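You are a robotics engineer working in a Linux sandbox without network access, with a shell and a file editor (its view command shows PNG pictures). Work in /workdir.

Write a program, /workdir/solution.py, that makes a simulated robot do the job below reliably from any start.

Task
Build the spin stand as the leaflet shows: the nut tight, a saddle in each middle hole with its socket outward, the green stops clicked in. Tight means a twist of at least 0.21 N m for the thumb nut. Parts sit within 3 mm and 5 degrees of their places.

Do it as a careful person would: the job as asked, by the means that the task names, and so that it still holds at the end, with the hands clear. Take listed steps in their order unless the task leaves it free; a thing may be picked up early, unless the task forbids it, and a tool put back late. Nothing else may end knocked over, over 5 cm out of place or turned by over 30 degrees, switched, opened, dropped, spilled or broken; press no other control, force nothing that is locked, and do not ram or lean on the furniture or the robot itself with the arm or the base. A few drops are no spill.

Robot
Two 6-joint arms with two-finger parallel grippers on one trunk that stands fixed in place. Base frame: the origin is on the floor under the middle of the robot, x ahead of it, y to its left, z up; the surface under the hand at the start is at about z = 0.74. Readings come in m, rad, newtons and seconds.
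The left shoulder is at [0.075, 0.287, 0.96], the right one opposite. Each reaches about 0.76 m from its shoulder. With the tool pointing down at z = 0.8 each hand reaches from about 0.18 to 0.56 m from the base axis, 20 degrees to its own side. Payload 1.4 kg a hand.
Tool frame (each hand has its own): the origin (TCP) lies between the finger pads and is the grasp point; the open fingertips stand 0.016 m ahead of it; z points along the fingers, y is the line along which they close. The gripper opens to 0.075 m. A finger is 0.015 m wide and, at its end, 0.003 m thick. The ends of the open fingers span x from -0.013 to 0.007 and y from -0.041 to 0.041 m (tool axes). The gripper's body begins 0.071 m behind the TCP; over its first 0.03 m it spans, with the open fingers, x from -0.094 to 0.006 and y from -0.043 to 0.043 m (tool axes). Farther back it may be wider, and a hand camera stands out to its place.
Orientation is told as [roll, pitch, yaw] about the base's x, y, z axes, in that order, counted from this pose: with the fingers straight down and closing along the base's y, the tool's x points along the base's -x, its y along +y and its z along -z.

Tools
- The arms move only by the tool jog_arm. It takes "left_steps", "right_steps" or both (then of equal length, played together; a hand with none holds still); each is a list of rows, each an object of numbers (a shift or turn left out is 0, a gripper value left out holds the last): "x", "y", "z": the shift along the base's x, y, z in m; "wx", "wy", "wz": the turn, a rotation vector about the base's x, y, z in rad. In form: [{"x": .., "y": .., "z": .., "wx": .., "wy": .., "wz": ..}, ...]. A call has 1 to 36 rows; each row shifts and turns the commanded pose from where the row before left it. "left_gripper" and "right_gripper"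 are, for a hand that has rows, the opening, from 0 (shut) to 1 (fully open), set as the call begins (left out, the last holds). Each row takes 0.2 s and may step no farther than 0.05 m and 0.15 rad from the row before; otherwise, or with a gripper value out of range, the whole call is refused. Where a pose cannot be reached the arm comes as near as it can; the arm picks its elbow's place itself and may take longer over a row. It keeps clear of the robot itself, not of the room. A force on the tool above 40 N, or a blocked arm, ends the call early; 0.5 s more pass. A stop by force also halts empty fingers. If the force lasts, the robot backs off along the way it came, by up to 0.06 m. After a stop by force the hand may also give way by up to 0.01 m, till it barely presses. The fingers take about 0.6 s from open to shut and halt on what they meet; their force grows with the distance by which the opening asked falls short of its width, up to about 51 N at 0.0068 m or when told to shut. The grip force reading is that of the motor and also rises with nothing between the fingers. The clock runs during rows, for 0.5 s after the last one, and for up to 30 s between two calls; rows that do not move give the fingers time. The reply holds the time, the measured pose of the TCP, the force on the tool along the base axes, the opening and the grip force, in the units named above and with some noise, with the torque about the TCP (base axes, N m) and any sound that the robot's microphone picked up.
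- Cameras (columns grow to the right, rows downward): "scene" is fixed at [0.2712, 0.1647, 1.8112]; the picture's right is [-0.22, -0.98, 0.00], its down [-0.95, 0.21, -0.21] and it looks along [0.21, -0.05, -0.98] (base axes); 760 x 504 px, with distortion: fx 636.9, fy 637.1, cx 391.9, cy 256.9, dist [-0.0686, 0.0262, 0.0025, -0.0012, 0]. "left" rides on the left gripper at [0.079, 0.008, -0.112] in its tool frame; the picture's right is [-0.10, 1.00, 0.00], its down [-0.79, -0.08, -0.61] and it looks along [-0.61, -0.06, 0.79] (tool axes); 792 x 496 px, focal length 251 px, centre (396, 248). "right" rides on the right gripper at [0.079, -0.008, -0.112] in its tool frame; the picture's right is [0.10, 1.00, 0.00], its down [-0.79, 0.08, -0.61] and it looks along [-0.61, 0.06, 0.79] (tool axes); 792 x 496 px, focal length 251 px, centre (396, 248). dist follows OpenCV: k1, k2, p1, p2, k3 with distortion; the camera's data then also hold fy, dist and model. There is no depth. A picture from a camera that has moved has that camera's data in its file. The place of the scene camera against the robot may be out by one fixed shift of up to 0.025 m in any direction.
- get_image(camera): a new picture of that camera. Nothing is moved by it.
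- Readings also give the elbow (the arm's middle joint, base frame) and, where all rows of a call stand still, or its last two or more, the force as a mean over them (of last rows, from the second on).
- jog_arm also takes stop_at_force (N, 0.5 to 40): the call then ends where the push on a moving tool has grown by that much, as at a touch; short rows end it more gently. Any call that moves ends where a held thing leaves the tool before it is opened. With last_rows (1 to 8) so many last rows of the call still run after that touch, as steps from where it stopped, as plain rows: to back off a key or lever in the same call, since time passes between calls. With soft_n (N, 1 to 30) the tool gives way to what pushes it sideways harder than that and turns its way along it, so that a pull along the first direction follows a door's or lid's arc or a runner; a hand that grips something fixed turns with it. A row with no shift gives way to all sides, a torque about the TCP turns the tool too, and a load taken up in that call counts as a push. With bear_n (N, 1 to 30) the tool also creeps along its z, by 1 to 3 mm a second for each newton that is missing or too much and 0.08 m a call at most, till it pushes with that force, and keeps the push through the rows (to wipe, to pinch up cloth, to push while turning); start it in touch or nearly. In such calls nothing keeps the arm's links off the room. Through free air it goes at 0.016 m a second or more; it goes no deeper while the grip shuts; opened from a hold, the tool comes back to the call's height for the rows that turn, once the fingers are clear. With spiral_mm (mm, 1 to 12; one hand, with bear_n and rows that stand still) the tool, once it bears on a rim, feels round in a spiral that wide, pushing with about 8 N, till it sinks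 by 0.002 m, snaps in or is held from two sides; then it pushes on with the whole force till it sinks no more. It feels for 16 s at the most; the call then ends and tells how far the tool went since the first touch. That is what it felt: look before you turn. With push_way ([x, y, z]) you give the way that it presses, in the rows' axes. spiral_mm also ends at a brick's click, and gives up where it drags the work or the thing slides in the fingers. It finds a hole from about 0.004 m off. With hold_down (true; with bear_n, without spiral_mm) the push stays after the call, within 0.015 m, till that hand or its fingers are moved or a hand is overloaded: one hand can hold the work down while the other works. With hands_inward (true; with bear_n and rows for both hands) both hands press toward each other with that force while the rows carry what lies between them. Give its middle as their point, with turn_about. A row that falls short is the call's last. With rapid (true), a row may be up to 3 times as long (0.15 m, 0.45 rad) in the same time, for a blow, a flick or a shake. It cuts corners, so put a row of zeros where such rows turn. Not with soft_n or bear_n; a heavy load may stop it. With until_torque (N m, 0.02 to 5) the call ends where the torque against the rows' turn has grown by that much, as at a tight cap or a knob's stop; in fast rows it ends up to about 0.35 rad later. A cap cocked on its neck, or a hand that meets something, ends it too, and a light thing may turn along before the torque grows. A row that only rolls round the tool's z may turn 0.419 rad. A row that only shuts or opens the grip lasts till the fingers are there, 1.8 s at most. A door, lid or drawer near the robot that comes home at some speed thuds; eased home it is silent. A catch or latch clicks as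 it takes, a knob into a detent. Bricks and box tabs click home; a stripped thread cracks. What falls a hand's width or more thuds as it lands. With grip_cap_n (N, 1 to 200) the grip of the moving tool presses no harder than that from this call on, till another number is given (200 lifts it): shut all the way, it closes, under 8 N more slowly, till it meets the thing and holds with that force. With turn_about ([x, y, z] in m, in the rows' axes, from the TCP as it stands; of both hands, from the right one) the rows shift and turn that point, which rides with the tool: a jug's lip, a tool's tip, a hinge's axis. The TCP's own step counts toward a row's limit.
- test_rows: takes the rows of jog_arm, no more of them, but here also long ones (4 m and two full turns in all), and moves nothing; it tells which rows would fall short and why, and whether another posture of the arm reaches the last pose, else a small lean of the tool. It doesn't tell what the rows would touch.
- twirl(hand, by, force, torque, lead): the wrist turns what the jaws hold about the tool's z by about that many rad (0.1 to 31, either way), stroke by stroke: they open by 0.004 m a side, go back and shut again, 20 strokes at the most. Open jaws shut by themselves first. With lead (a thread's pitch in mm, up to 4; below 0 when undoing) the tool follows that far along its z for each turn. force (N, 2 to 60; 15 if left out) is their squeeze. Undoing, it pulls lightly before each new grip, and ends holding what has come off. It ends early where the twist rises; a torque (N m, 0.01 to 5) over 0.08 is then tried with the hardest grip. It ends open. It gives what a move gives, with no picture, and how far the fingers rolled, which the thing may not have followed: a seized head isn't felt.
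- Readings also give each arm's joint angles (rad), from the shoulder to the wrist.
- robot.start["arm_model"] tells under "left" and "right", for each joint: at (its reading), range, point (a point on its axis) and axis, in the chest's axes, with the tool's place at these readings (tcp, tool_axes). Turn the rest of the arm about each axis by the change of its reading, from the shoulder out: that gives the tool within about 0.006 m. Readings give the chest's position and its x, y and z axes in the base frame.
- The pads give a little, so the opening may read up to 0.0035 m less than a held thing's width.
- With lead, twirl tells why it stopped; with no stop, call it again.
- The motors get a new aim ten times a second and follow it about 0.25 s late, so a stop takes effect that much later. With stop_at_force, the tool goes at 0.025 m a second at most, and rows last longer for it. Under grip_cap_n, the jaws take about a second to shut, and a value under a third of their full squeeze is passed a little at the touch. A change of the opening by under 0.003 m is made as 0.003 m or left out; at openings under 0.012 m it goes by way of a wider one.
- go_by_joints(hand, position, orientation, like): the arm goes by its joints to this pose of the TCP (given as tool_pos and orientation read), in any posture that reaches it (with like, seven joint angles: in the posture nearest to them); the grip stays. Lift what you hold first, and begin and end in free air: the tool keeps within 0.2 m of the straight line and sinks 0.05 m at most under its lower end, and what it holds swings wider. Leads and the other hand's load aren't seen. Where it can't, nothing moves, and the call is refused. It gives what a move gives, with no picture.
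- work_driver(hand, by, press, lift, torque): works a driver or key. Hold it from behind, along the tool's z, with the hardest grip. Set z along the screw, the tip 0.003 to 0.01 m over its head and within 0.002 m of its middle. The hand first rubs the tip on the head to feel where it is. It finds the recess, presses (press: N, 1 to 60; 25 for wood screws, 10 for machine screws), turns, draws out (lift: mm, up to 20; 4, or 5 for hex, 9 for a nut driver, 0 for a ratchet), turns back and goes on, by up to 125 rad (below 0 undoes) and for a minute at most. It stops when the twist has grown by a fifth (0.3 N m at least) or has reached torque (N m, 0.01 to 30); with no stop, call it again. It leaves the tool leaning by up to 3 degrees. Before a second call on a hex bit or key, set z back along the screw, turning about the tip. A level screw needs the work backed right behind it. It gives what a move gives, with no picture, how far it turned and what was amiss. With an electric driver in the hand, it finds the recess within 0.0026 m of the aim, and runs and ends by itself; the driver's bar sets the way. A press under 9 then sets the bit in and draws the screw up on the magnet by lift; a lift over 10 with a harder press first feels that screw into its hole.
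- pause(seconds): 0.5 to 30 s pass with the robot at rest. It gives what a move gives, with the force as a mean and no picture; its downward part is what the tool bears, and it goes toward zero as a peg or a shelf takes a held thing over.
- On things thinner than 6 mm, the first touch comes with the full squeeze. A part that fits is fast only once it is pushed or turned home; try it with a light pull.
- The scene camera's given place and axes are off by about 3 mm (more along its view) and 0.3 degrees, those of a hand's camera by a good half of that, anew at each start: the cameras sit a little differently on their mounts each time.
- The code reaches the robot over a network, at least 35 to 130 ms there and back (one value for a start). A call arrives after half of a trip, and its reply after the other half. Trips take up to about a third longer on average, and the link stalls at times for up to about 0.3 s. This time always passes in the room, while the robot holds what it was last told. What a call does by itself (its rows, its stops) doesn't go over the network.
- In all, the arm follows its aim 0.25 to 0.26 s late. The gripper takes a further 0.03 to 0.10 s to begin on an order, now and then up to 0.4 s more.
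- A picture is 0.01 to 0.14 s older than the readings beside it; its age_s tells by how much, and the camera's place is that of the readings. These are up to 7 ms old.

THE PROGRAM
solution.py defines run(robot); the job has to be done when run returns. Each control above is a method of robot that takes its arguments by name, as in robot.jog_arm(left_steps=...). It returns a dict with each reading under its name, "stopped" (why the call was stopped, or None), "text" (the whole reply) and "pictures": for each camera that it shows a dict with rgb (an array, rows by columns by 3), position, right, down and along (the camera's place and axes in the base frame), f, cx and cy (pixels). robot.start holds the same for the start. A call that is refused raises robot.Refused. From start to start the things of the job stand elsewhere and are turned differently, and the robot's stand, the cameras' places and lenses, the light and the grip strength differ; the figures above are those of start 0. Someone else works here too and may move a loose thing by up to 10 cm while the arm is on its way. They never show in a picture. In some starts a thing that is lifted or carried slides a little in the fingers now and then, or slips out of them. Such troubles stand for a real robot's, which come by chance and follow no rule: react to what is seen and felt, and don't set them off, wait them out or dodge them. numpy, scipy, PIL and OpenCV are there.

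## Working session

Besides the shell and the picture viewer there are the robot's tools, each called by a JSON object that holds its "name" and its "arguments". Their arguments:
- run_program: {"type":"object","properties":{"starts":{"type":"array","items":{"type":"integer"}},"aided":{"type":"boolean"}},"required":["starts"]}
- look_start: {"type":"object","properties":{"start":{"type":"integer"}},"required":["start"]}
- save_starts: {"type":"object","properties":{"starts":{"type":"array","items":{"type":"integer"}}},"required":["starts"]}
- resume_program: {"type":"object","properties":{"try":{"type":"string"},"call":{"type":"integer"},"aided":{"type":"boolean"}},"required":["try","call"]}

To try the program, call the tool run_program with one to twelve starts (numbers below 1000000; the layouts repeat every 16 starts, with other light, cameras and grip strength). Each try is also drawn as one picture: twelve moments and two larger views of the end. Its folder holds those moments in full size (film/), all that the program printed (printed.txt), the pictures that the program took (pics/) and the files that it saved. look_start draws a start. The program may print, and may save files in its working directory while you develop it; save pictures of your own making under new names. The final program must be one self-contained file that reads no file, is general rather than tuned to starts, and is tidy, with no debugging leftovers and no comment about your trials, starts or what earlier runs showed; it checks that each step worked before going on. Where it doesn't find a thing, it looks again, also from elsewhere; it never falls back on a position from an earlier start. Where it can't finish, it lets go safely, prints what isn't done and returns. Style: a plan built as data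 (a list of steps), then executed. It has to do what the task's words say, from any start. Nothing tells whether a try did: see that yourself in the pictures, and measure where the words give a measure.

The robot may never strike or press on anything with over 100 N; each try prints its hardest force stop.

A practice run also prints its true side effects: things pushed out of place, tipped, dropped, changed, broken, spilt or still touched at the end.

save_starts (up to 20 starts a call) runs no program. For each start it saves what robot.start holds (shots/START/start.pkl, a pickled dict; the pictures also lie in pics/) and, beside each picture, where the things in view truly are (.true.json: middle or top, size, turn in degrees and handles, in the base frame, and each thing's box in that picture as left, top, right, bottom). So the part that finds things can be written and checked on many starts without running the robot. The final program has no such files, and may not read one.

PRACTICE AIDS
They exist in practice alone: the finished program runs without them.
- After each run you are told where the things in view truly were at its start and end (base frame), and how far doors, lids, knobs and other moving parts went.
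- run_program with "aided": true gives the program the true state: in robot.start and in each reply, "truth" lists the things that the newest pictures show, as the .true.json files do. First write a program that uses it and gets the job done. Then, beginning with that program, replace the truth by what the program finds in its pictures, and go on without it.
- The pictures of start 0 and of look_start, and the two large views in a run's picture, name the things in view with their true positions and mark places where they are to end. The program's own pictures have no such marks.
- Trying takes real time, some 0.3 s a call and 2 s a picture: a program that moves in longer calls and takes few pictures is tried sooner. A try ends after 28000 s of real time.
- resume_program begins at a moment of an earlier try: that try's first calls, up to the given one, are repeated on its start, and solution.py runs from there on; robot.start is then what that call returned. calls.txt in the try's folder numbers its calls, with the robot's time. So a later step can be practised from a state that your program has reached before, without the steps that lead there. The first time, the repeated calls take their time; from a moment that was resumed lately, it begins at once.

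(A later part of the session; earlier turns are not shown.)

View /workdir/tmp/o.png

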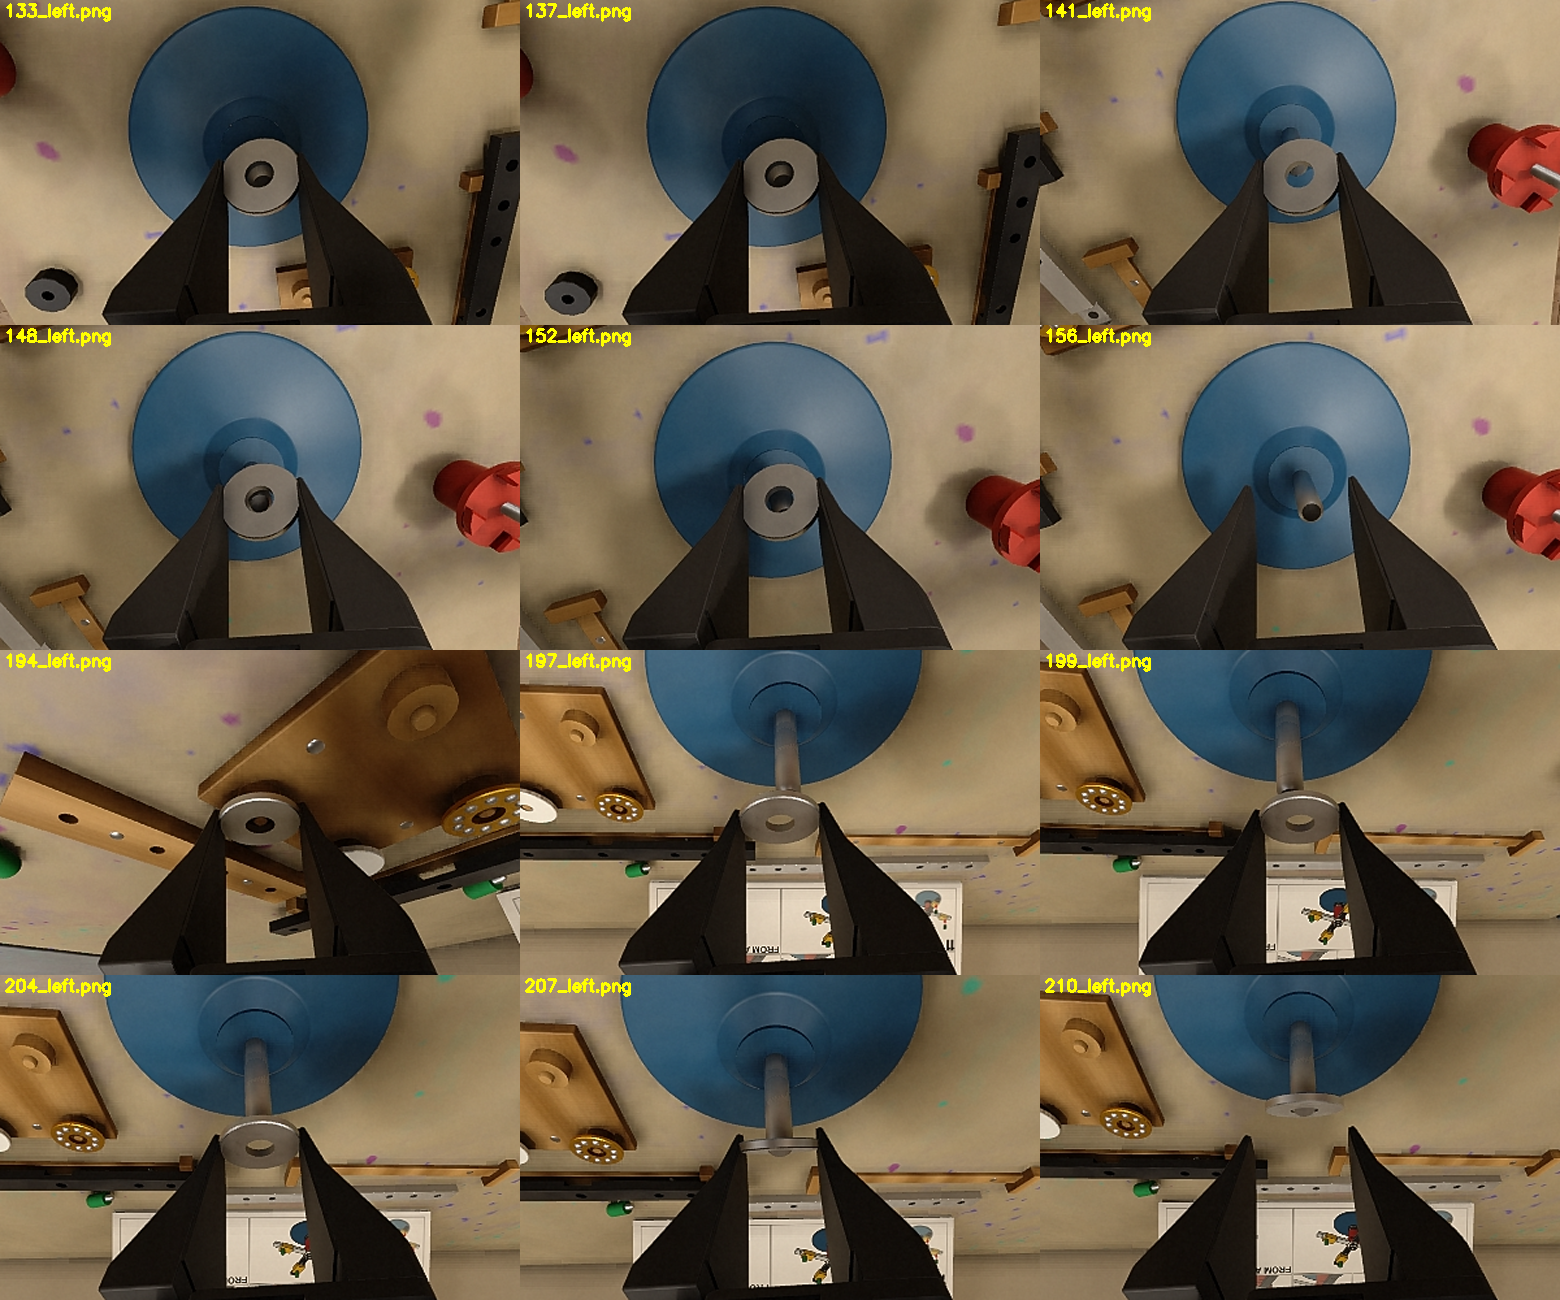

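```bash
cd /workdir; wc -l src/*.py; cat src/k_builder.py
```

```text
   106 src/a_geometry.py
   103 src/b_kinematics.py
   144 src/c_views.py
   181 src/d_mapping.py
   131 src/e_shapes.py
   208 src/f_parts.py
    46 src/f_seats.py
   152 src/g_fitting.py
   171 src/g_search.py
   159 src/h_hand.py
   606 src/i_planning.py
   245 src/j_eyes.py
   388 src/k_builder.py
  2640 total
# ---------------------------------------------------------------- building

HOVER = 5 * MM
TIGHT = 0.45
DRAG_FORCE = 3
UNCLICKED = 5.7 * MM


class Builder(Observer):
    """The skills that the plan's steps name."""

    def reach(self, move):
        """Comes down round a thing with open fingers."""
        hand, thing = move.hand, move.thing
        grip = inverse(thing.frame) @ move.tool
        top = carry(thing.frame, thing.kind.shape.corners)[:, 2].max()
        up = way_up(move.tool)
        hover = np.clip(top + 18 * MM - move.tool[2, 3] + move.opening / 2 * abs(move.tool[2, 1]), 8 * MM, 28 * MM) * up

        def goal(view):
            tool = (self.refit_carrier if thing.mounted else self.refit_lying)(hand, view, thing) @ grip
            change = step_between(move.tool, tool)
            if not thing.mounted and (length(change[:3]) > 6 * MM or length(change[3:]) > 0.2):
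                raise Surprise(f"the {thing.kind.name} lies otherwise")
            return shifted(tool, hover)

        heights = [height for height in (0.08, 0.06) if not thing.mounted and hand.room(shifted(move.tool, height * up)) > 0.06]
        self.go(hand, shifted(move.tool, max(heights, default=0.04) * up), move.opening)
        over = self.align(hand, goal, PAD, 1 if thing.mounted else 2)
        hand.glide_to(shifted(over, -hover))

    def take(self, move):
        hand, thing = move.hand, move.thing
        self.reach(move)
        if 1.2 * MM < hand.held_up < 4 * MM and hand.force[2] < 4:
            hand.glide_to(shifted(hand.aimed, -hand.held_up * Z))
        if hand.held_up > (2.5 if hand.force[2] > 16 else 6.5) * MM:
            raise Trouble(f"a finger came down on something at the {thing.kind.name}")
        if hand.force[2] > 12:
            hand.glide_to(shifted(hand.aimed, 1.5 * MM * Z))
        hand.set_opening(0)
        if abs(hand.opening + 1 * MM - move.width) > 4.5 * MM:
            hand.set_opening(move.opening)
            self.world.things.remove(thing)
            raise Trouble(f"the fingers missed the {thing.kind.name}")
        hand.load, hand.width = thing, move.width
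        hand.held = hand.taken = self.find_grip(hand, move.held)
        hand.rise(25 * MM)

    def let_go(self, hand, play=7 * MM):
        hand.set_opening(hand.width + play)
        hand.load = None
        hand.rise(30 * MM)

    def slip_on(self, hand, over, seat, carrier, local, gap):
        """Lowers a held thing from over its seat, feeling for the hole if need be. Tells whether it may be let go."""
        def engaged():
            view = self.look(hand)
            off = (self.refit_held(hand, view) - self.refit_carrier(hand, view, carrier) @ local)[:3, 3]
            return length(off[:2]) < 6 * MM and off[2] < max(min(gap + 4 * MM, seat.travel - 2.5 * MM), seat.travel - 7 * MM)

        depth = seat.travel - gap + 1 * MM
        for part in [part for part in np.array([4.5, 9, 22, 36]) * MM if part < depth - 2.5 * MM] + [depth]:
            hand.glide_to(shifted(over, -(HOVER + part) * Z), SLOW / 2 if part < 11 * MM else SLOW)
            if hand.held_up > 7 * MM or hand.force[2] > 9:
                break
        if engaged():
            return True
        hand.feel_down()
        return engaged()

    def click(self, hand, over, depth):
        """Pushes a stop from over its socket ever harder, but not so hard that the stand tips. Tells whether it clicked."""
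        half, home = (shifted(over, -(HOVER + part) * Z) for part in (depth / 2, depth))
        hand.heard = ""
        hand.glide_to(half, SLOW / 2)
        for force in range(4, 25, 4):
            if "snap" not in hand.heard and hand.force[2] < 18:
                hand.press(half, force)
        for force in (4, 0):
            hand.press(home if "snap" in hand.heard else half, force)
        return "snap" in hand.heard

    def plug_in(self, hand, over, seat, saddle):
        """Pushes a held stop into its socket. Tells whether it clicked, or else sticks there so that the saddle lifts with it."""
        hand.load.fast = self.click(hand, over, seat.travel)
        if hand.load.fast:
            return True
        pushed = hand.tool
        hand.glide_to(shifted(pushed, 7 * MM * Z))
        view = self.look(hand)
        sticks = 3 * MM < self.offset_of([view], saddle, self.in_front(hand, view, saddle))[2] < 12 * MM
        for force in (4, 0) if sticks else ():
            hand.press(pushed, force)
        return sticks

    def set_down(self, hand, seat, carrier, local, gap, farther):
        """Brings a held thing into its seat, and keeps hold of it. It aims farther off along the line of sight."""
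        above, planned = (seat.travel + HOVER) * Z, hand.held

        def goal(view):
            held = inverse(view.tool) @ self.refit_held(hand, view)
            slide = step_between(planned, hand.held)
            if length(slide[:3]) > 4 * MM or length(slide[3:]) > 0.1:
                raise Surprise(f"the {hand.load.kind.name} has slid in the fingers")
            frame = self.refit_carrier(hand, view, carrier) @ local
            return shifted(frame, above + farther * unit((frame[:3, 3] - view.place) * (1, 1, 0))) @ inverse(held)

        self.go(hand, shifted(carrier.frame @ local, above + 12 * MM * Z) @ inverse(hand.held), hand.opening)
        over = self.align(hand, goal, hand.held[:3, 3], 3)
        if not (self.plug_in(hand, over, seat, carrier) if seat.clicks else self.slip_on(hand, over, seat, carrier, local, gap)):
            hand.glide_to(shifted(over, 8 * MM * Z))
            hand.setbacks.append(over)
            raise Surprise(f"the {hand.load.kind.name} has missed its place")

    def put_down(self, hand, spots, costs):
        """Lays the held thing on the best of some free spots, or where it lay; on its edge, if it has swung far in the grip."""
        self.refit_held(hand, self.look(hand))
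        if hand.load.kind.poses is not ON_TRAY:
            spots, costs = np.r_[spots, [hand.load.frame]], np.r_[costs, 30]
        try:
            frames, (index, gap) = spots, self.world.choose_frame(hand, spots, ON_TABLE, costs)
        except Trouble:
            frames = spots @ inverse(hand.taken) @ hand.held
            frames = shifted(frames, max(TABLE - carry(frames[0], hand.load.kind.shape.corners)[:, 2].min(), 0) * Z)
            index, gap = self.world.choose_frame(hand, frames, ON_TABLE, costs)
        self.go(hand, shifted(frames[index], 30 * MM * Z) @ inverse(hand.held), hand.opening)
        over = self.align(hand, lambda view: shifted(frames[index], 10 * MM * Z) @ inverse(hand.held), PAD, 1)
        hand.glide_to(shifted(over, (gap - 11 * MM) * Z))
        hand.load.frame, hand.load.detours = spots[index], hand.load.detours + 3
        self.let_go(hand)

    def lay_aside(self, move):
        upset = move.thing.upset
        self.take(move)
        self.put_down(move.hand, *move.spots)
        if upset:
            self.survey()

    def drag(self, thing):
        """Draws a bar over the table with shut fingertips, for as long as it follows as planned."""
        hand, tools, frames = plan_drag(self.world, thing)
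        self.reach(Move(hand, thing, tools[0], 0.0))
        lag = (hand.aimed - tools[0])[:3, 3]
        for last in range(7, len(tools) + 7, 7):
            last = min(last, len(tools) - 1)
            hand.press(shifted(tools[max(last - 7, 0):last + 1], lag), DRAG_FORCE)
            view = self.look(hand)
            reached = length((tools - view.tool)[:last + 1, :2, 3]).argmin()
            lag[:2] += 0.5 * (tools[last] - view.tool)[:2, 3]
            starts = nudged(thing.frame, np.outer((0, 0.5, 1), step_between(thing.frame, frames[reached])))
            others = self.in_front(hand, view, thing)
            thing.frame = max(starts, key=lambda start: fit_lying([view], thing.kind, start, others, 6 * MM, 0.06).quality)
            self.refit_lying(hand, view, thing, 6 * MM)
            slid_off = (tools[reached] - view.tool)[2, 3] > 6 * MM
            if slid_off or length(carry(thing.frame, SPINE) - carry(frames[reached], SPINE)).max() > 15 * MM:
                break
        hand.press(hand.tool, 0)
        hand.rise(60 * MM)
        self.refit_lying(hand, self.look(hand), thing, 4 * MM)

    def shove(self, thing):
        """Pushes a small thing some way over the table with shut fingertips, or an arm off its edge, and looks for it anew."""
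        if thing.aloft:
            raise Trouble(f"there is no way to take the {thing.kind.name}")
        hand, tools = (plan_toppling if thing.kind in ARMS else plan_shove)(self.world, thing)
        self.reach(Move(hand, thing, tools[0], 0.0))
        hand.follow(hand.joints_for(shifted(tools, (hand.aimed - tools[0])[:3, 3])), SLOW)
        hand.rise(30 * MM)
        self.survey()

    @contextlib.contextmanager
    def replanning(self):
        """A surprise while the hands are empty only calls for a new plan."""
        try:
            yield
        except Surprise:
            if any(hand.load for hand in self.hands):
                raise

    def make_room(self):
        """Lays aside the small parts that would be hard to take from under the rotor."""
        for seat in () if self.world.rotor else (SADDLE_SEAT, PEG_SEAT):
            for move in itertools.islice(iter(lambda: self.world.early_move(seat), None), 8):
                with self.replanning():
                    self.lay_aside(move)

    def free_hands(self):
        """Lets go of whatever the hands hold, and parks them."""
        for hand in sorted(self.hands, key=lambda hand: hand.busy):
            if not hand.parked:
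                hand.setbacks.append(hand.tool)
            if hand.lost_load:
                self.world.things.remove(hand.load)
                hand.load = None
            if hand.load:
                self.put_down(hand, *self.world.spots(hand.load, hand.load.kind.poses[-1]))
            elif self.world.things and not hand.parked:
                hand.set_opening(hand.opening + 7 * MM)
                hand.rise(30 * MM)
            hand.busy = False
            self.park(hand)

    def turn_rotor(self, angle):
        """Turns the rotor by an angle, or by as much of it as one grip allows."""
        for angle in (angle, angle / 2, angle / 4):
            move = next(self.world.rotor_grips(self.hands, angle), None)
            if move:
                break
        else:
            raise Trouble("no grip to turn the rotor by")
        hand = move.hand
        self.reach(move)
        hand.set_opening(0 if move.thing.kind is HUB else move.width + 2 * MM)
        hand.follow(hand.joints_for(self.world.spin(np.linspace(0, angle, 30)) @ hand.aimed), 0.4)
        self.world.turn_rotor(angle)
        hand.set_opening(move.opening)
        hand.rise(25 * MM)
        self.refit_carrier(hand, self.look(hand), move.thing)

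    def fetch(self, seat):
        """Gets a part for a seat into a hand, and gives that hand."""
        for _ in range(12):
            move = self.world.next_move(seat)
            with self.replanning():
                if move.hand is None:
                    (self.drag if move.thing.kind in ARMS and not move.thing.upset else self.shove)(move.thing)
                elif move.turn:
                    self.turn_rotor(move.turn)
                elif move.spots:
                    self.lay_aside(move)
                else:
                    self.take(move)
                    return move.hand
        raise Trouble(f"no good grip on the {seat.kind.name}")

    def mount(self, seat):
        hand = self.fetch(seat)
        thing, free = hand.load, self.world.free_seats(seat)
        for farther in np.array([0, 0, -1.3, 1.3]) * MM:
            index, gap = self.world.choose_frame(hand, self.world.seat_frames(seat), seat)
            carrier, local = free[index]
            with contextlib.suppress(Surprise):
                self.set_down(hand, seat, carrier, local, gap, farther)
                break
        else:
            raise Trouble(f"the {thing.kind.name} doesn't go into its place")
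        thing.frame, thing.mounted = carrier.frame @ local, True
        try:
            self.let_go(hand, 18 * MM if seat.clicks else 7 * MM)
            self.check_seated(hand, thing, seat.slack, thing if thing.kind in (HUB, *ARMS) else carrier)
        except Trouble:
            thing.mounted = False
            raise
        for hand in self.hands:
            hand.setbacks = []

    def check_seated(self, hand, thing, slack, guide):
        view = self.look(hand)
        self.refit_carrier(hand, view, guide)
        if not sits(self.offset_of([view], thing, self.in_front(hand, view, thing)), slack):
            raise Trouble(f"the {thing.kind.name} doesn't sit right")

    def press_home(self, stop):
        """Pushes with shut fingertips on a stop that stands in its socket without having clicked."""
        world = self.world
        saddle = min(world.all(SADDLE, True), key=lambda saddle: length(saddle.place - stop.place))

        def approach(turn=0.0):
            return fingertip_tools(world, stop, carry(world.spin(turn) @ stop.frame, [(STOP_TOP + UNCLICKED + HOVER) * Z]))

        for _ in range(4):
            if not approach():
                self.turn_rotor(next(filter(approach, TURNS), np.pi))
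        hand, (tool,) = approach()
        self.reach(Move(hand, saddle, tool, 0.0))
        self.click(hand, hand.aimed, UNCLICKED)
        hand.rise(25 * MM)
        self.check_seated(hand, stop, SNUG, saddle)
        stop.fast = True

    def fill(self, seat):
        """Mounts parts till no seat of this kind is free, and sees that those which click have done so."""
        while True:
            for thing in self.world.all(seat.kind, True):
                if seat.clicks and not thing.fast:
                    self.press_home(thing)
            if not self.world.free_seats(seat):
                return
            self.mount(seat)

    def tighten(self):
        """Screws the nut down stroke by stroke, while the other hand keeps the rotor from turning."""
        hub, nut = self.world.all(HUB)[0], self.world.all(NUT)[0]
        if nut.fast:
            return
        (holder, hand, arc), planned = self.world.plan_screwing(), hub.place
        self.reach(holder)
        holder.hand.set_opening(holder.width + 3 * MM)
        holder.hand.busy = True
        middle = arc[len(arc) // 2]
        self.go(hand, shifted(middle, 0.04 * Z), SCREWING_OPENING)
        from_hub = shifted(middle, 0.02 * Z - planned)
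        over = self.align(hand, lambda view: shifted(from_hub, self.refit_carrier(hand, view, hub)[:3, 3]), PAD, 2)
        hand.glide_to(shifted(over, -0.02 * Z))
        arc, lift, seated = shifted(arc, (hand.aimed - middle)[:3, 3]), 0.0, False
        for _ in range(1000 // len(arc)):
            joints = hand.joints_for(shifted(arc, lift * Z))
            back = joints[length(joints - hand.aim).argmin()::-1]
            hand.play(np.vstack([hand.aim, paced(hand.side, [hand.aim, *back], 1.0)]), SCREWING_OPENING)
            lift += 0.4 * (arc[0] - hand.tool)[2, 3]
            hand.set_opening(0)
            if not seated:
                seated = hand.play(paced(hand.side, joints, 0.6), until_torque=0.3)
            elif self.pull_tight(hand, joints):
                break
            else:
                seated = False
        else:
            raise Trouble("the nut doesn't come tight")
        hand.set_opening(SCREWING_OPENING)
        hand.rise(30 * MM)
        nut.frame = hub.frame @ raised(64)
        self.check_seated(hand, nut, SNUG, hub)
        nut.fast = True
        self.park(hand)
        holder.hand.busy = False
        holder.hand.set_opening(holder.opening)
        holder.hand.rise(25 * MM)
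        self.refit_carrier(holder.hand, self.look(holder.hand), holder.thing)

    def pull_tight(self, hand, joints):
        """Turns on in small steps till the twist, read at rest, is enough."""
        for aim in joints[1:]:
            hand.play([aim] * 2)
            if hand.twist > TIGHT:
                return True
        return False

    def inspect(self):
        self.survey()
        if self.world.next_seat() or not all(stop.fast for stop in self.world.all(PEG)):
            raise Trouble("a part is not in its place")


# ---------------------------------------------------------------- the job

# A step that is done already does nothing, so after any trouble the plan is begun anew.
PLAN = [
    ("freeing the hands", Builder.free_hands),
    ("looking over the table", Builder.survey),
    ("making room for the rotor", Builder.make_room),
    ("the lower bearing ring", Builder.fill, LOWER_RING_SEAT),
    ("the ball cage", Builder.fill, CAGE_SEAT),
    ("the upper bearing ring", Builder.fill, UPPER_RING_SEAT),
    ("the red hub", Builder.fill, HUB_SEAT),
    ("the silver arm", Builder.fill, SILVER_SEAT),
    ("the black arm", Builder.fill, BLACK_SEAT),
    ("the clamp disc", Builder.fill, DISC_SEAT),
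    ("the thumb nut", Builder.fill, NUT_SEAT),
    ("tightening the thumb nut", Builder.tighten),
    ("the saddles", Builder.fill, SADDLE_SEAT),
    ("the green stops", Builder.fill, PEG_SEAT),
    ("the last look", Builder.inspect),
]
TRIES = 10


def run(robot):
    carry_out(Builder(robot), PLAN)


def carry_out(builder, plan):
    """Goes through the plan till it is done, or has failed TRIES times with no further part mounted."""
    failures, reached = collections.Counter(), 0
    while max(failures.values(), default=0) < TRIES:
        try:
            for index, (name, skill, *arguments) in enumerate(plan):
                reached = max(reached, index)
                skill(builder, *arguments)
            print("The spin stand is built.")
            return
        except Exception as trouble:
            print(f"Trouble with {name}: {trouble}")
            failures[len(builder.world.rotor)] += 1
        builder.free_hands()
    print("Not done:", ", ".join(step[0] for step in plan[reached:]))
```

```bash
cd /workdir; cat src/j_eyes.py; ls runs | tail; ls runs/041_start103r | head -5; ls runs/041_start103r | wc -l
```

```text
# ---------------------------------------------------------------- looking and moving about

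# Place, yaw, lean and roll of the left hand; the right one's are mirrored.
PARK = ((0.2, 0.5, 0.98), 0.6, 0.0, 0.0)
LOOKOUTS = (((0.37, 0.10, 0.91), -0.3, 0.0, 0.0), ((0.37, 0.36, 0.91), 0.3, 0.0, 0.15),
            ((0.55, 0.38, 0.90), 0.1, 0.4, -0.2), ((0.56, 0.16, 0.90), 0.2, 0.45, 0.1),
            ((0.47, 0.01, 0.91), -0.9, 0.35, 0.0))
LOOKOUT_SHIFTS = ((0, 0, 0), (-0.05, 0.05, 0), (0.02, -0.05, 0.01), (-0.09, -0.02, 0), (0, 0.09, 0.02))
# Swing, shift and spin with which a held thing is sought, unless a fit of this quality is found already.
HELD_SEARCHES = ((0, 4 * MM, 0.15, 1), (0, 9 * MM, 0.4, SURE_FIT)) + tuple(
    (swing, 5 * MM, 0.2, GOOD_FIT) for swing in (0.5, -0.5, 0.95, -0.95))


def station(hand, place, yaw, lean, roll):
    return pose(np.multiply(place, (1, hand.outward, 1)), tool_axes(yaw * hand.outward, lean, roll * hand.outward))


def held_doubt(tool, held, shift, spin):
    """The covariance of a held thing that may have slid between the pads and turned about them."""
    lever = carry(tool, PAD) - carry(tool, held[:3, 3])
    return spread((shift, 0.3 * MM, shift), (max(0.02, spin / 2), spin, 0.02), lever, tool[:3, :3])


class Observer:
    """Moves the hands through free air, and keeps the world's model true to their pictures."""

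    def __init__(self, robot):
        self.robot = robot
        self.hands = [Hand(robot, side) for side in ("left", "right")]
        self.world, self.map, self.scene_pose = World(self.hands), None, None
        self.surveys = 0

    def travel(self, hand, tool, opening):
        """Takes a hand through free air. Its fingers move only once it has risen."""
        up, onward = self.world.route(hand, tool, opening)
        if hand.load or abs(opening - hand.opening) < 3 * MM:
            hand.follow([*up, *onward], 0.6 if hand.load else 1.0)
        else:
            if np.ptp(up, axis=0).any():
                hand.follow(up, 1.0)
            hand.follow(onward, 1.0, opening)
        hand.learn_aim(1.0)

    def go(self, hand, tool, opening):
        for other in self.hands:
            if other is not hand and not other.busy:
                self.park(other)
        self.travel(hand, tool, opening)

    def park(self, hand):
        if not hand.parked:
            self.travel(hand, station(hand, *PARK), hand.opening)
            hand.parked = True

    def look(self, hand):
        """A view from a hand, placed on the map. If it doesn't match the map, the arm gets time to come to rest."""
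        view = hand.picture()
        self.map.place(view, hand.errors)
        if not view.hits and len(view.marks) >= 12:
            self.robot.pause(seconds=0.7)
            view = hand.picture()
            self.map.place(view, hand.errors)
        view.tool = view.pose @ inverse(hand.errors.eye)
        return view

    def tour(self, hand, shift):
        """Views from a hand's lookouts, after which it parks."""
        views = []
        for (place, *angles), opening in zip(LOOKOUTS, itertools.cycle((FULL_OPENING, 0.035))):
            self.go(hand, station(hand, place + shift, *angles), opening)
            views.append(self.look(hand))
        self.park(hand)
        return views

    def survey(self):
        """Looks over the table, from elsewhere each time, and finds the things that aren't known or have moved."""
        for hand in self.hands:
            self.park(hand)
        views = [View(self.robot.get_image(camera="scene")["pictures"]["scene"])]
        shift = LOOKOUT_SHIFTS[self.surveys % len(LOOKOUT_SHIFTS)] + 0.04 * Z * bool(self.world.all(HUB, True))
        first, self.surveys = not self.world.things, self.surveys + 1
        if first:
            self.map = SpeckleMap(views[0])
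        else:
            self.map.prepare(views[0])
            views[0].pose = self.scene_pose
        for hand in self.hands:
            own = self.tour(hand, shift)
            if first:
                hand.find_eye(own)
            views += [view for view in own if view.hits]
        if first:
            self.set_up(views)
        else:
            self.review_stand(views)
        self.find_loose_things(views)

    def set_up(self, views):
        """Maps the table and finds what stands fixed on it."""
        self.map.refine(views, {hand.side: hand.errors for hand in self.hands})
        self.scene_pose = views[0].pose
        self.world.table = Solid(np.vstack([self.map.spots - Z, self.map.spots + Z]))
        for fit in search(views, BASE, 1, []):
            self.world.things = [Thing(BASE, fit.frame), Thing(JIG, find_jig(views, fit.frame).frame)]
        if not self.world.things:
            raise Trouble("the base is not in sight")

    def find_loose_things(self, views):
        """Finds the leaflet and the parts that aren't mounted anew: by their colours, where they were, or where they belong."""
        world = self.world
        old = [thing for thing in world.things if thing.kind not in (BASE, JIG) and not thing.mounted]
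        world.things = [thing for thing in world.things if thing not in old]
        posts = [world.all(JIG)[0].frame @ pose(np.r_[post, 0] * MM) @ ON_TRAY[0] for post in POSTS]
        for kind in (LEAFLET,) + PARTS:
            before = [thing for thing in old if thing.kind is kind]
            missing, seat = kind.count - len(world.all(kind)), world.next_seat()
            due = self.surveys > 1 and seat is not None and seat.kind is kind
            hints = [thing.frame for thing in before] + posts * (kind.poses is ON_TRAY)
            hints += list(shifted(world.seat_frames(seat)[::len(seat.poses) // 5 + 1], 3 * MM * Z)) if due else []
            for fit in search(views, kind, missing, world.shapes(), hints, world.table, self.surveys > 1) if missing else ():
                detours = [thing.detours for thing in before if length(thing.place - fit.frame[:3, 3]) < 0.04]
                thing = Thing(kind, fit.frame, detours=max(detours, default=0))
                if kind in ARMS and self.surveys > 1:
                    mind_notch(views, thing, world.shapes())
                world.things.append(thing)
                if due and world.free_seats(seat) and not thing.upset:
                    world.settle(thing, seat)
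            if kind is LEAFLET and not world.all(kind):
                world.things += before

    def fit_mounted(self, views, thing, others, spin=0.05, turn=0.0, rise=0.0):
        frame = shifted(self.world.spin(turn) @ thing.frame, rise * Z)
        return fit_shape(best_views(views, thing.kind.shape, frame), thing.kind.shape, frame,
                         spread((MM, MM, 2 * MM), (0.02, 0.02, spin * (len(thing.kind.yaws) > 1 or thing.kind is HUB))), others)

    def offset_of(self, views, thing, others):
        """The step from a mounted thing's pose to where it is seen, there or somewhat higher. Far off if it isn't seen."""
        low, high = (self.fit_mounted(views, thing, others, rise=rise) for rise in (0, 7 * MM))
        fit = high if high.quality > 1.1 * low.quality else low
        return self.world.offsets(thing.frame, fit.frame) if fit.quality > GOOD_FIT else np.ones(6)

    def review_stand(self, views):
        """Finds where the base stands and how the rotor is turned, and forgets the saddles and stops that aren't in place."""
        world, base = self.world, self.world.all(BASE)[0]
        for _ in range(2):
            for fit in search(views, BASE, 1, world.shapes(base, *world.all(JIG)), [base.frame]):
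                world.shift_stand(fit.frame[:3, 3] - world.axis)
        guides = world.all(SILVER_ARM, True) or world.all(HUB, True)
        riders = world.all(SADDLE, True) + world.all(PEG, True)

        def trial(angle):
            fit = self.fit_mounted(views, guides[0], world.shapes(guides[0], turn=angle), 0.15, angle)
            angle = wrap(yaw_of(fit.frame) - yaw_of(guides[0].frame))
            worth = sum(self.fit_mounted(views, thing, world.shapes(thing, turn=angle), turn=angle).quality
                        for thing in riders if fit.quality > GOOD_FIT)
            return 3 * fit.quality + worth - 0.05 * abs(angle), angle

        if guides:
            world.turn_rotor(max(map(trial, steps_of(20, 360)))[1])
        for thing in riders:
            if not sits(self.offset_of(views, thing, world.shapes(thing)), SNUG):
                world.things.remove(thing)

    def in_front(self, hand, view, *without):
        """All that may hide a thing in a hand's view, apart from that hand's gripper."""
        load = [(hand.load.kind.shape, view.tool @ hand.held)] if hand.load and hand.load not in without else []
        return self.world.obstacles(hand, *without) + load

    def refit_lying(self, hand, view, thing, shift=2 * MM):
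        """Updates a loose thing from a view. One that isn't near its place is forgotten."""
        others = self.in_front(hand, view, thing)
        fit = fit_lying([view], thing.kind, thing.frame, others, shift, 0.06, 1.08)
        if fit.quality < SURE_FIT:
            fit = better(fit, fit_lying([view], thing.kind, thing.frame, others, 3 * shift, 0.15, 1.08, thing.kind.slack))
        if fit.quality > GOOD_FIT:
            thing.frame = lengthwise([view], thing.kind, fit.frame, others)
        elif fit.points >= (12 if hand.opening > 5 * MM else 30) and fit.quality < POOR_FIT:
            self.world.things.remove(thing)
            raise Trouble(f"the {thing.kind.name} is not where it was")
        return thing.frame

    def hiding_load(self, hand, view):
        return self.in_front(hand, view, hand.load) + [(view.gripper, view.tool)]

    def fit_held(self, hand, view, held, doubt):
        return fit_shape([view.unmasked()], hand.load.kind.shape, view.tool @ held, doubt, self.hiding_load(hand, view))

    def refit_held(self, hand, view):
        """Where the load is in a view. If it has slid or swung in the fingers, its grip is updated."""
        best = close = self.fit_held(hand, view, hand.held, held_doubt(view.tool, hand.held, 0.6 * MM, 0.015))
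        for swing, shift, spin, unless in HELD_SEARCHES:
            if best.quality < unless:
                held = pose(PAD, turn(swing * Y)) @ pose(-PAD) @ hand.held
                best = better(best, self.fit_held(hand, view, held, held_doubt(view.tool, held, shift, spin)))
        frame = lengthwise([view.unmasked()], hand.load.kind, best.frame, self.hiding_load(hand, view))
        if frame is not close.frame:
            hand.held = inverse(view.tool) @ frame
        return frame

    def find_grip(self, hand, planned):
        """How the load lies between the fingers that have just shut on it, and may have pushed it over the table."""
        view, thing = self.look(hand), hand.load
        fit = self.fit_held(hand, view, inverse(view.tool) @ thing.frame, lying_doubt(thing.kind, thing.frame, 2 * MM, 0.03))
        frame = fit.frame if fit.quality > GOOD_FIT else thing.frame
        off = step_between(np.eye(4), inverse(view.tool @ pose(PAD)) @ frame @ inverse(planned) @ pose(PAD))
        return nudged(pose(PAD), off * (1, 0, 1, hand.width > THIN, 1, 0)) @ pose(-PAD) @ planned

    def refit_carrier(self, hand, view, carrier):
        """Where the base or a part of the rotor is in a view. The stand's place and the rotor's turn are updated."""
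        world = self.world
        telling = carrier.kind is not BASE and not (carrier.kind is HUB and world.all(SILVER_ARM, True))
        for spin in (0.15, 0.02) if telling else (0.002,):
            doubt = spread((1.2 * MM, 1.2 * MM, 0.3 * MM), (0.003, 0.003, spin), world.axis + 0.08 * Z - carrier.place)
            fit = fit_shape([view], carrier.kind.shape, carrier.frame, doubt, self.in_front(hand, view, carrier))
            if fit.quality > GOOD_FIT and telling:
                world.turn_rotor(wrap(yaw_of(fit.frame) - yaw_of(carrier.frame)))
        if fit.quality > GOOD_FIT:
            world.shift_stand(0.4 * (fit.frame - carrier.frame)[:3, 3])
        elif fit.points > 50 and fit.quality < POOR_FIT:
            raise Trouble(f"the {carrier.kind.name} is not where it was")
        return fit.frame

    def align(self, hand, find_goal, point, samples):
        """Brings the aim onto the tool pose that find_goal tells from a view, and gives that pose.

        The arm jitters, so it comes down some times. point is what has to be exact, in the tool's frame.
        """
        joints = hand.aim
        for count in range(1, samples + 5):
            view = self.look(hand)
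            goal = hand.tool @ inverse(view.tool) @ find_goal(view)
            change = step_between(hand.errors.tool(joints) @ pose(point), goal @ pose(point))
            if count > 2 and length(change[:3]) < 2.5 * MM:
                goal = hand.errors.tool((joints + hand.errors.joints(goal)) / 2)
            joints, miss = hand.errors.joints(goal), step_between(hand.aimed @ pose(point), goal @ pose(point))
            if count > samples and length(miss[:2]) < 1.2 * MM / samples and length(miss[3:]) < 0.02:
                break
            hand.sink_to(shifted(goal, (count == 1) * 3 * MM * Z))
            hand.learn_aim(max(1 / count, 0.3))
        if length(miss[:2]) > 3 * MM or length(miss[3:]) > 0.08:
            hand.setbacks.append(goal)
            raise Surprise(f"the {hand.side} hand doesn't get to its goal")
        return goal


041_start102
041_start103
041_start103r
041_start104
041_start109
041_start109r
041_start110
041_start111
041_start97
041_start98
log.pkl
pics
state_m1.pkl
state_m2.pkl
state_m3.pkl
15
```

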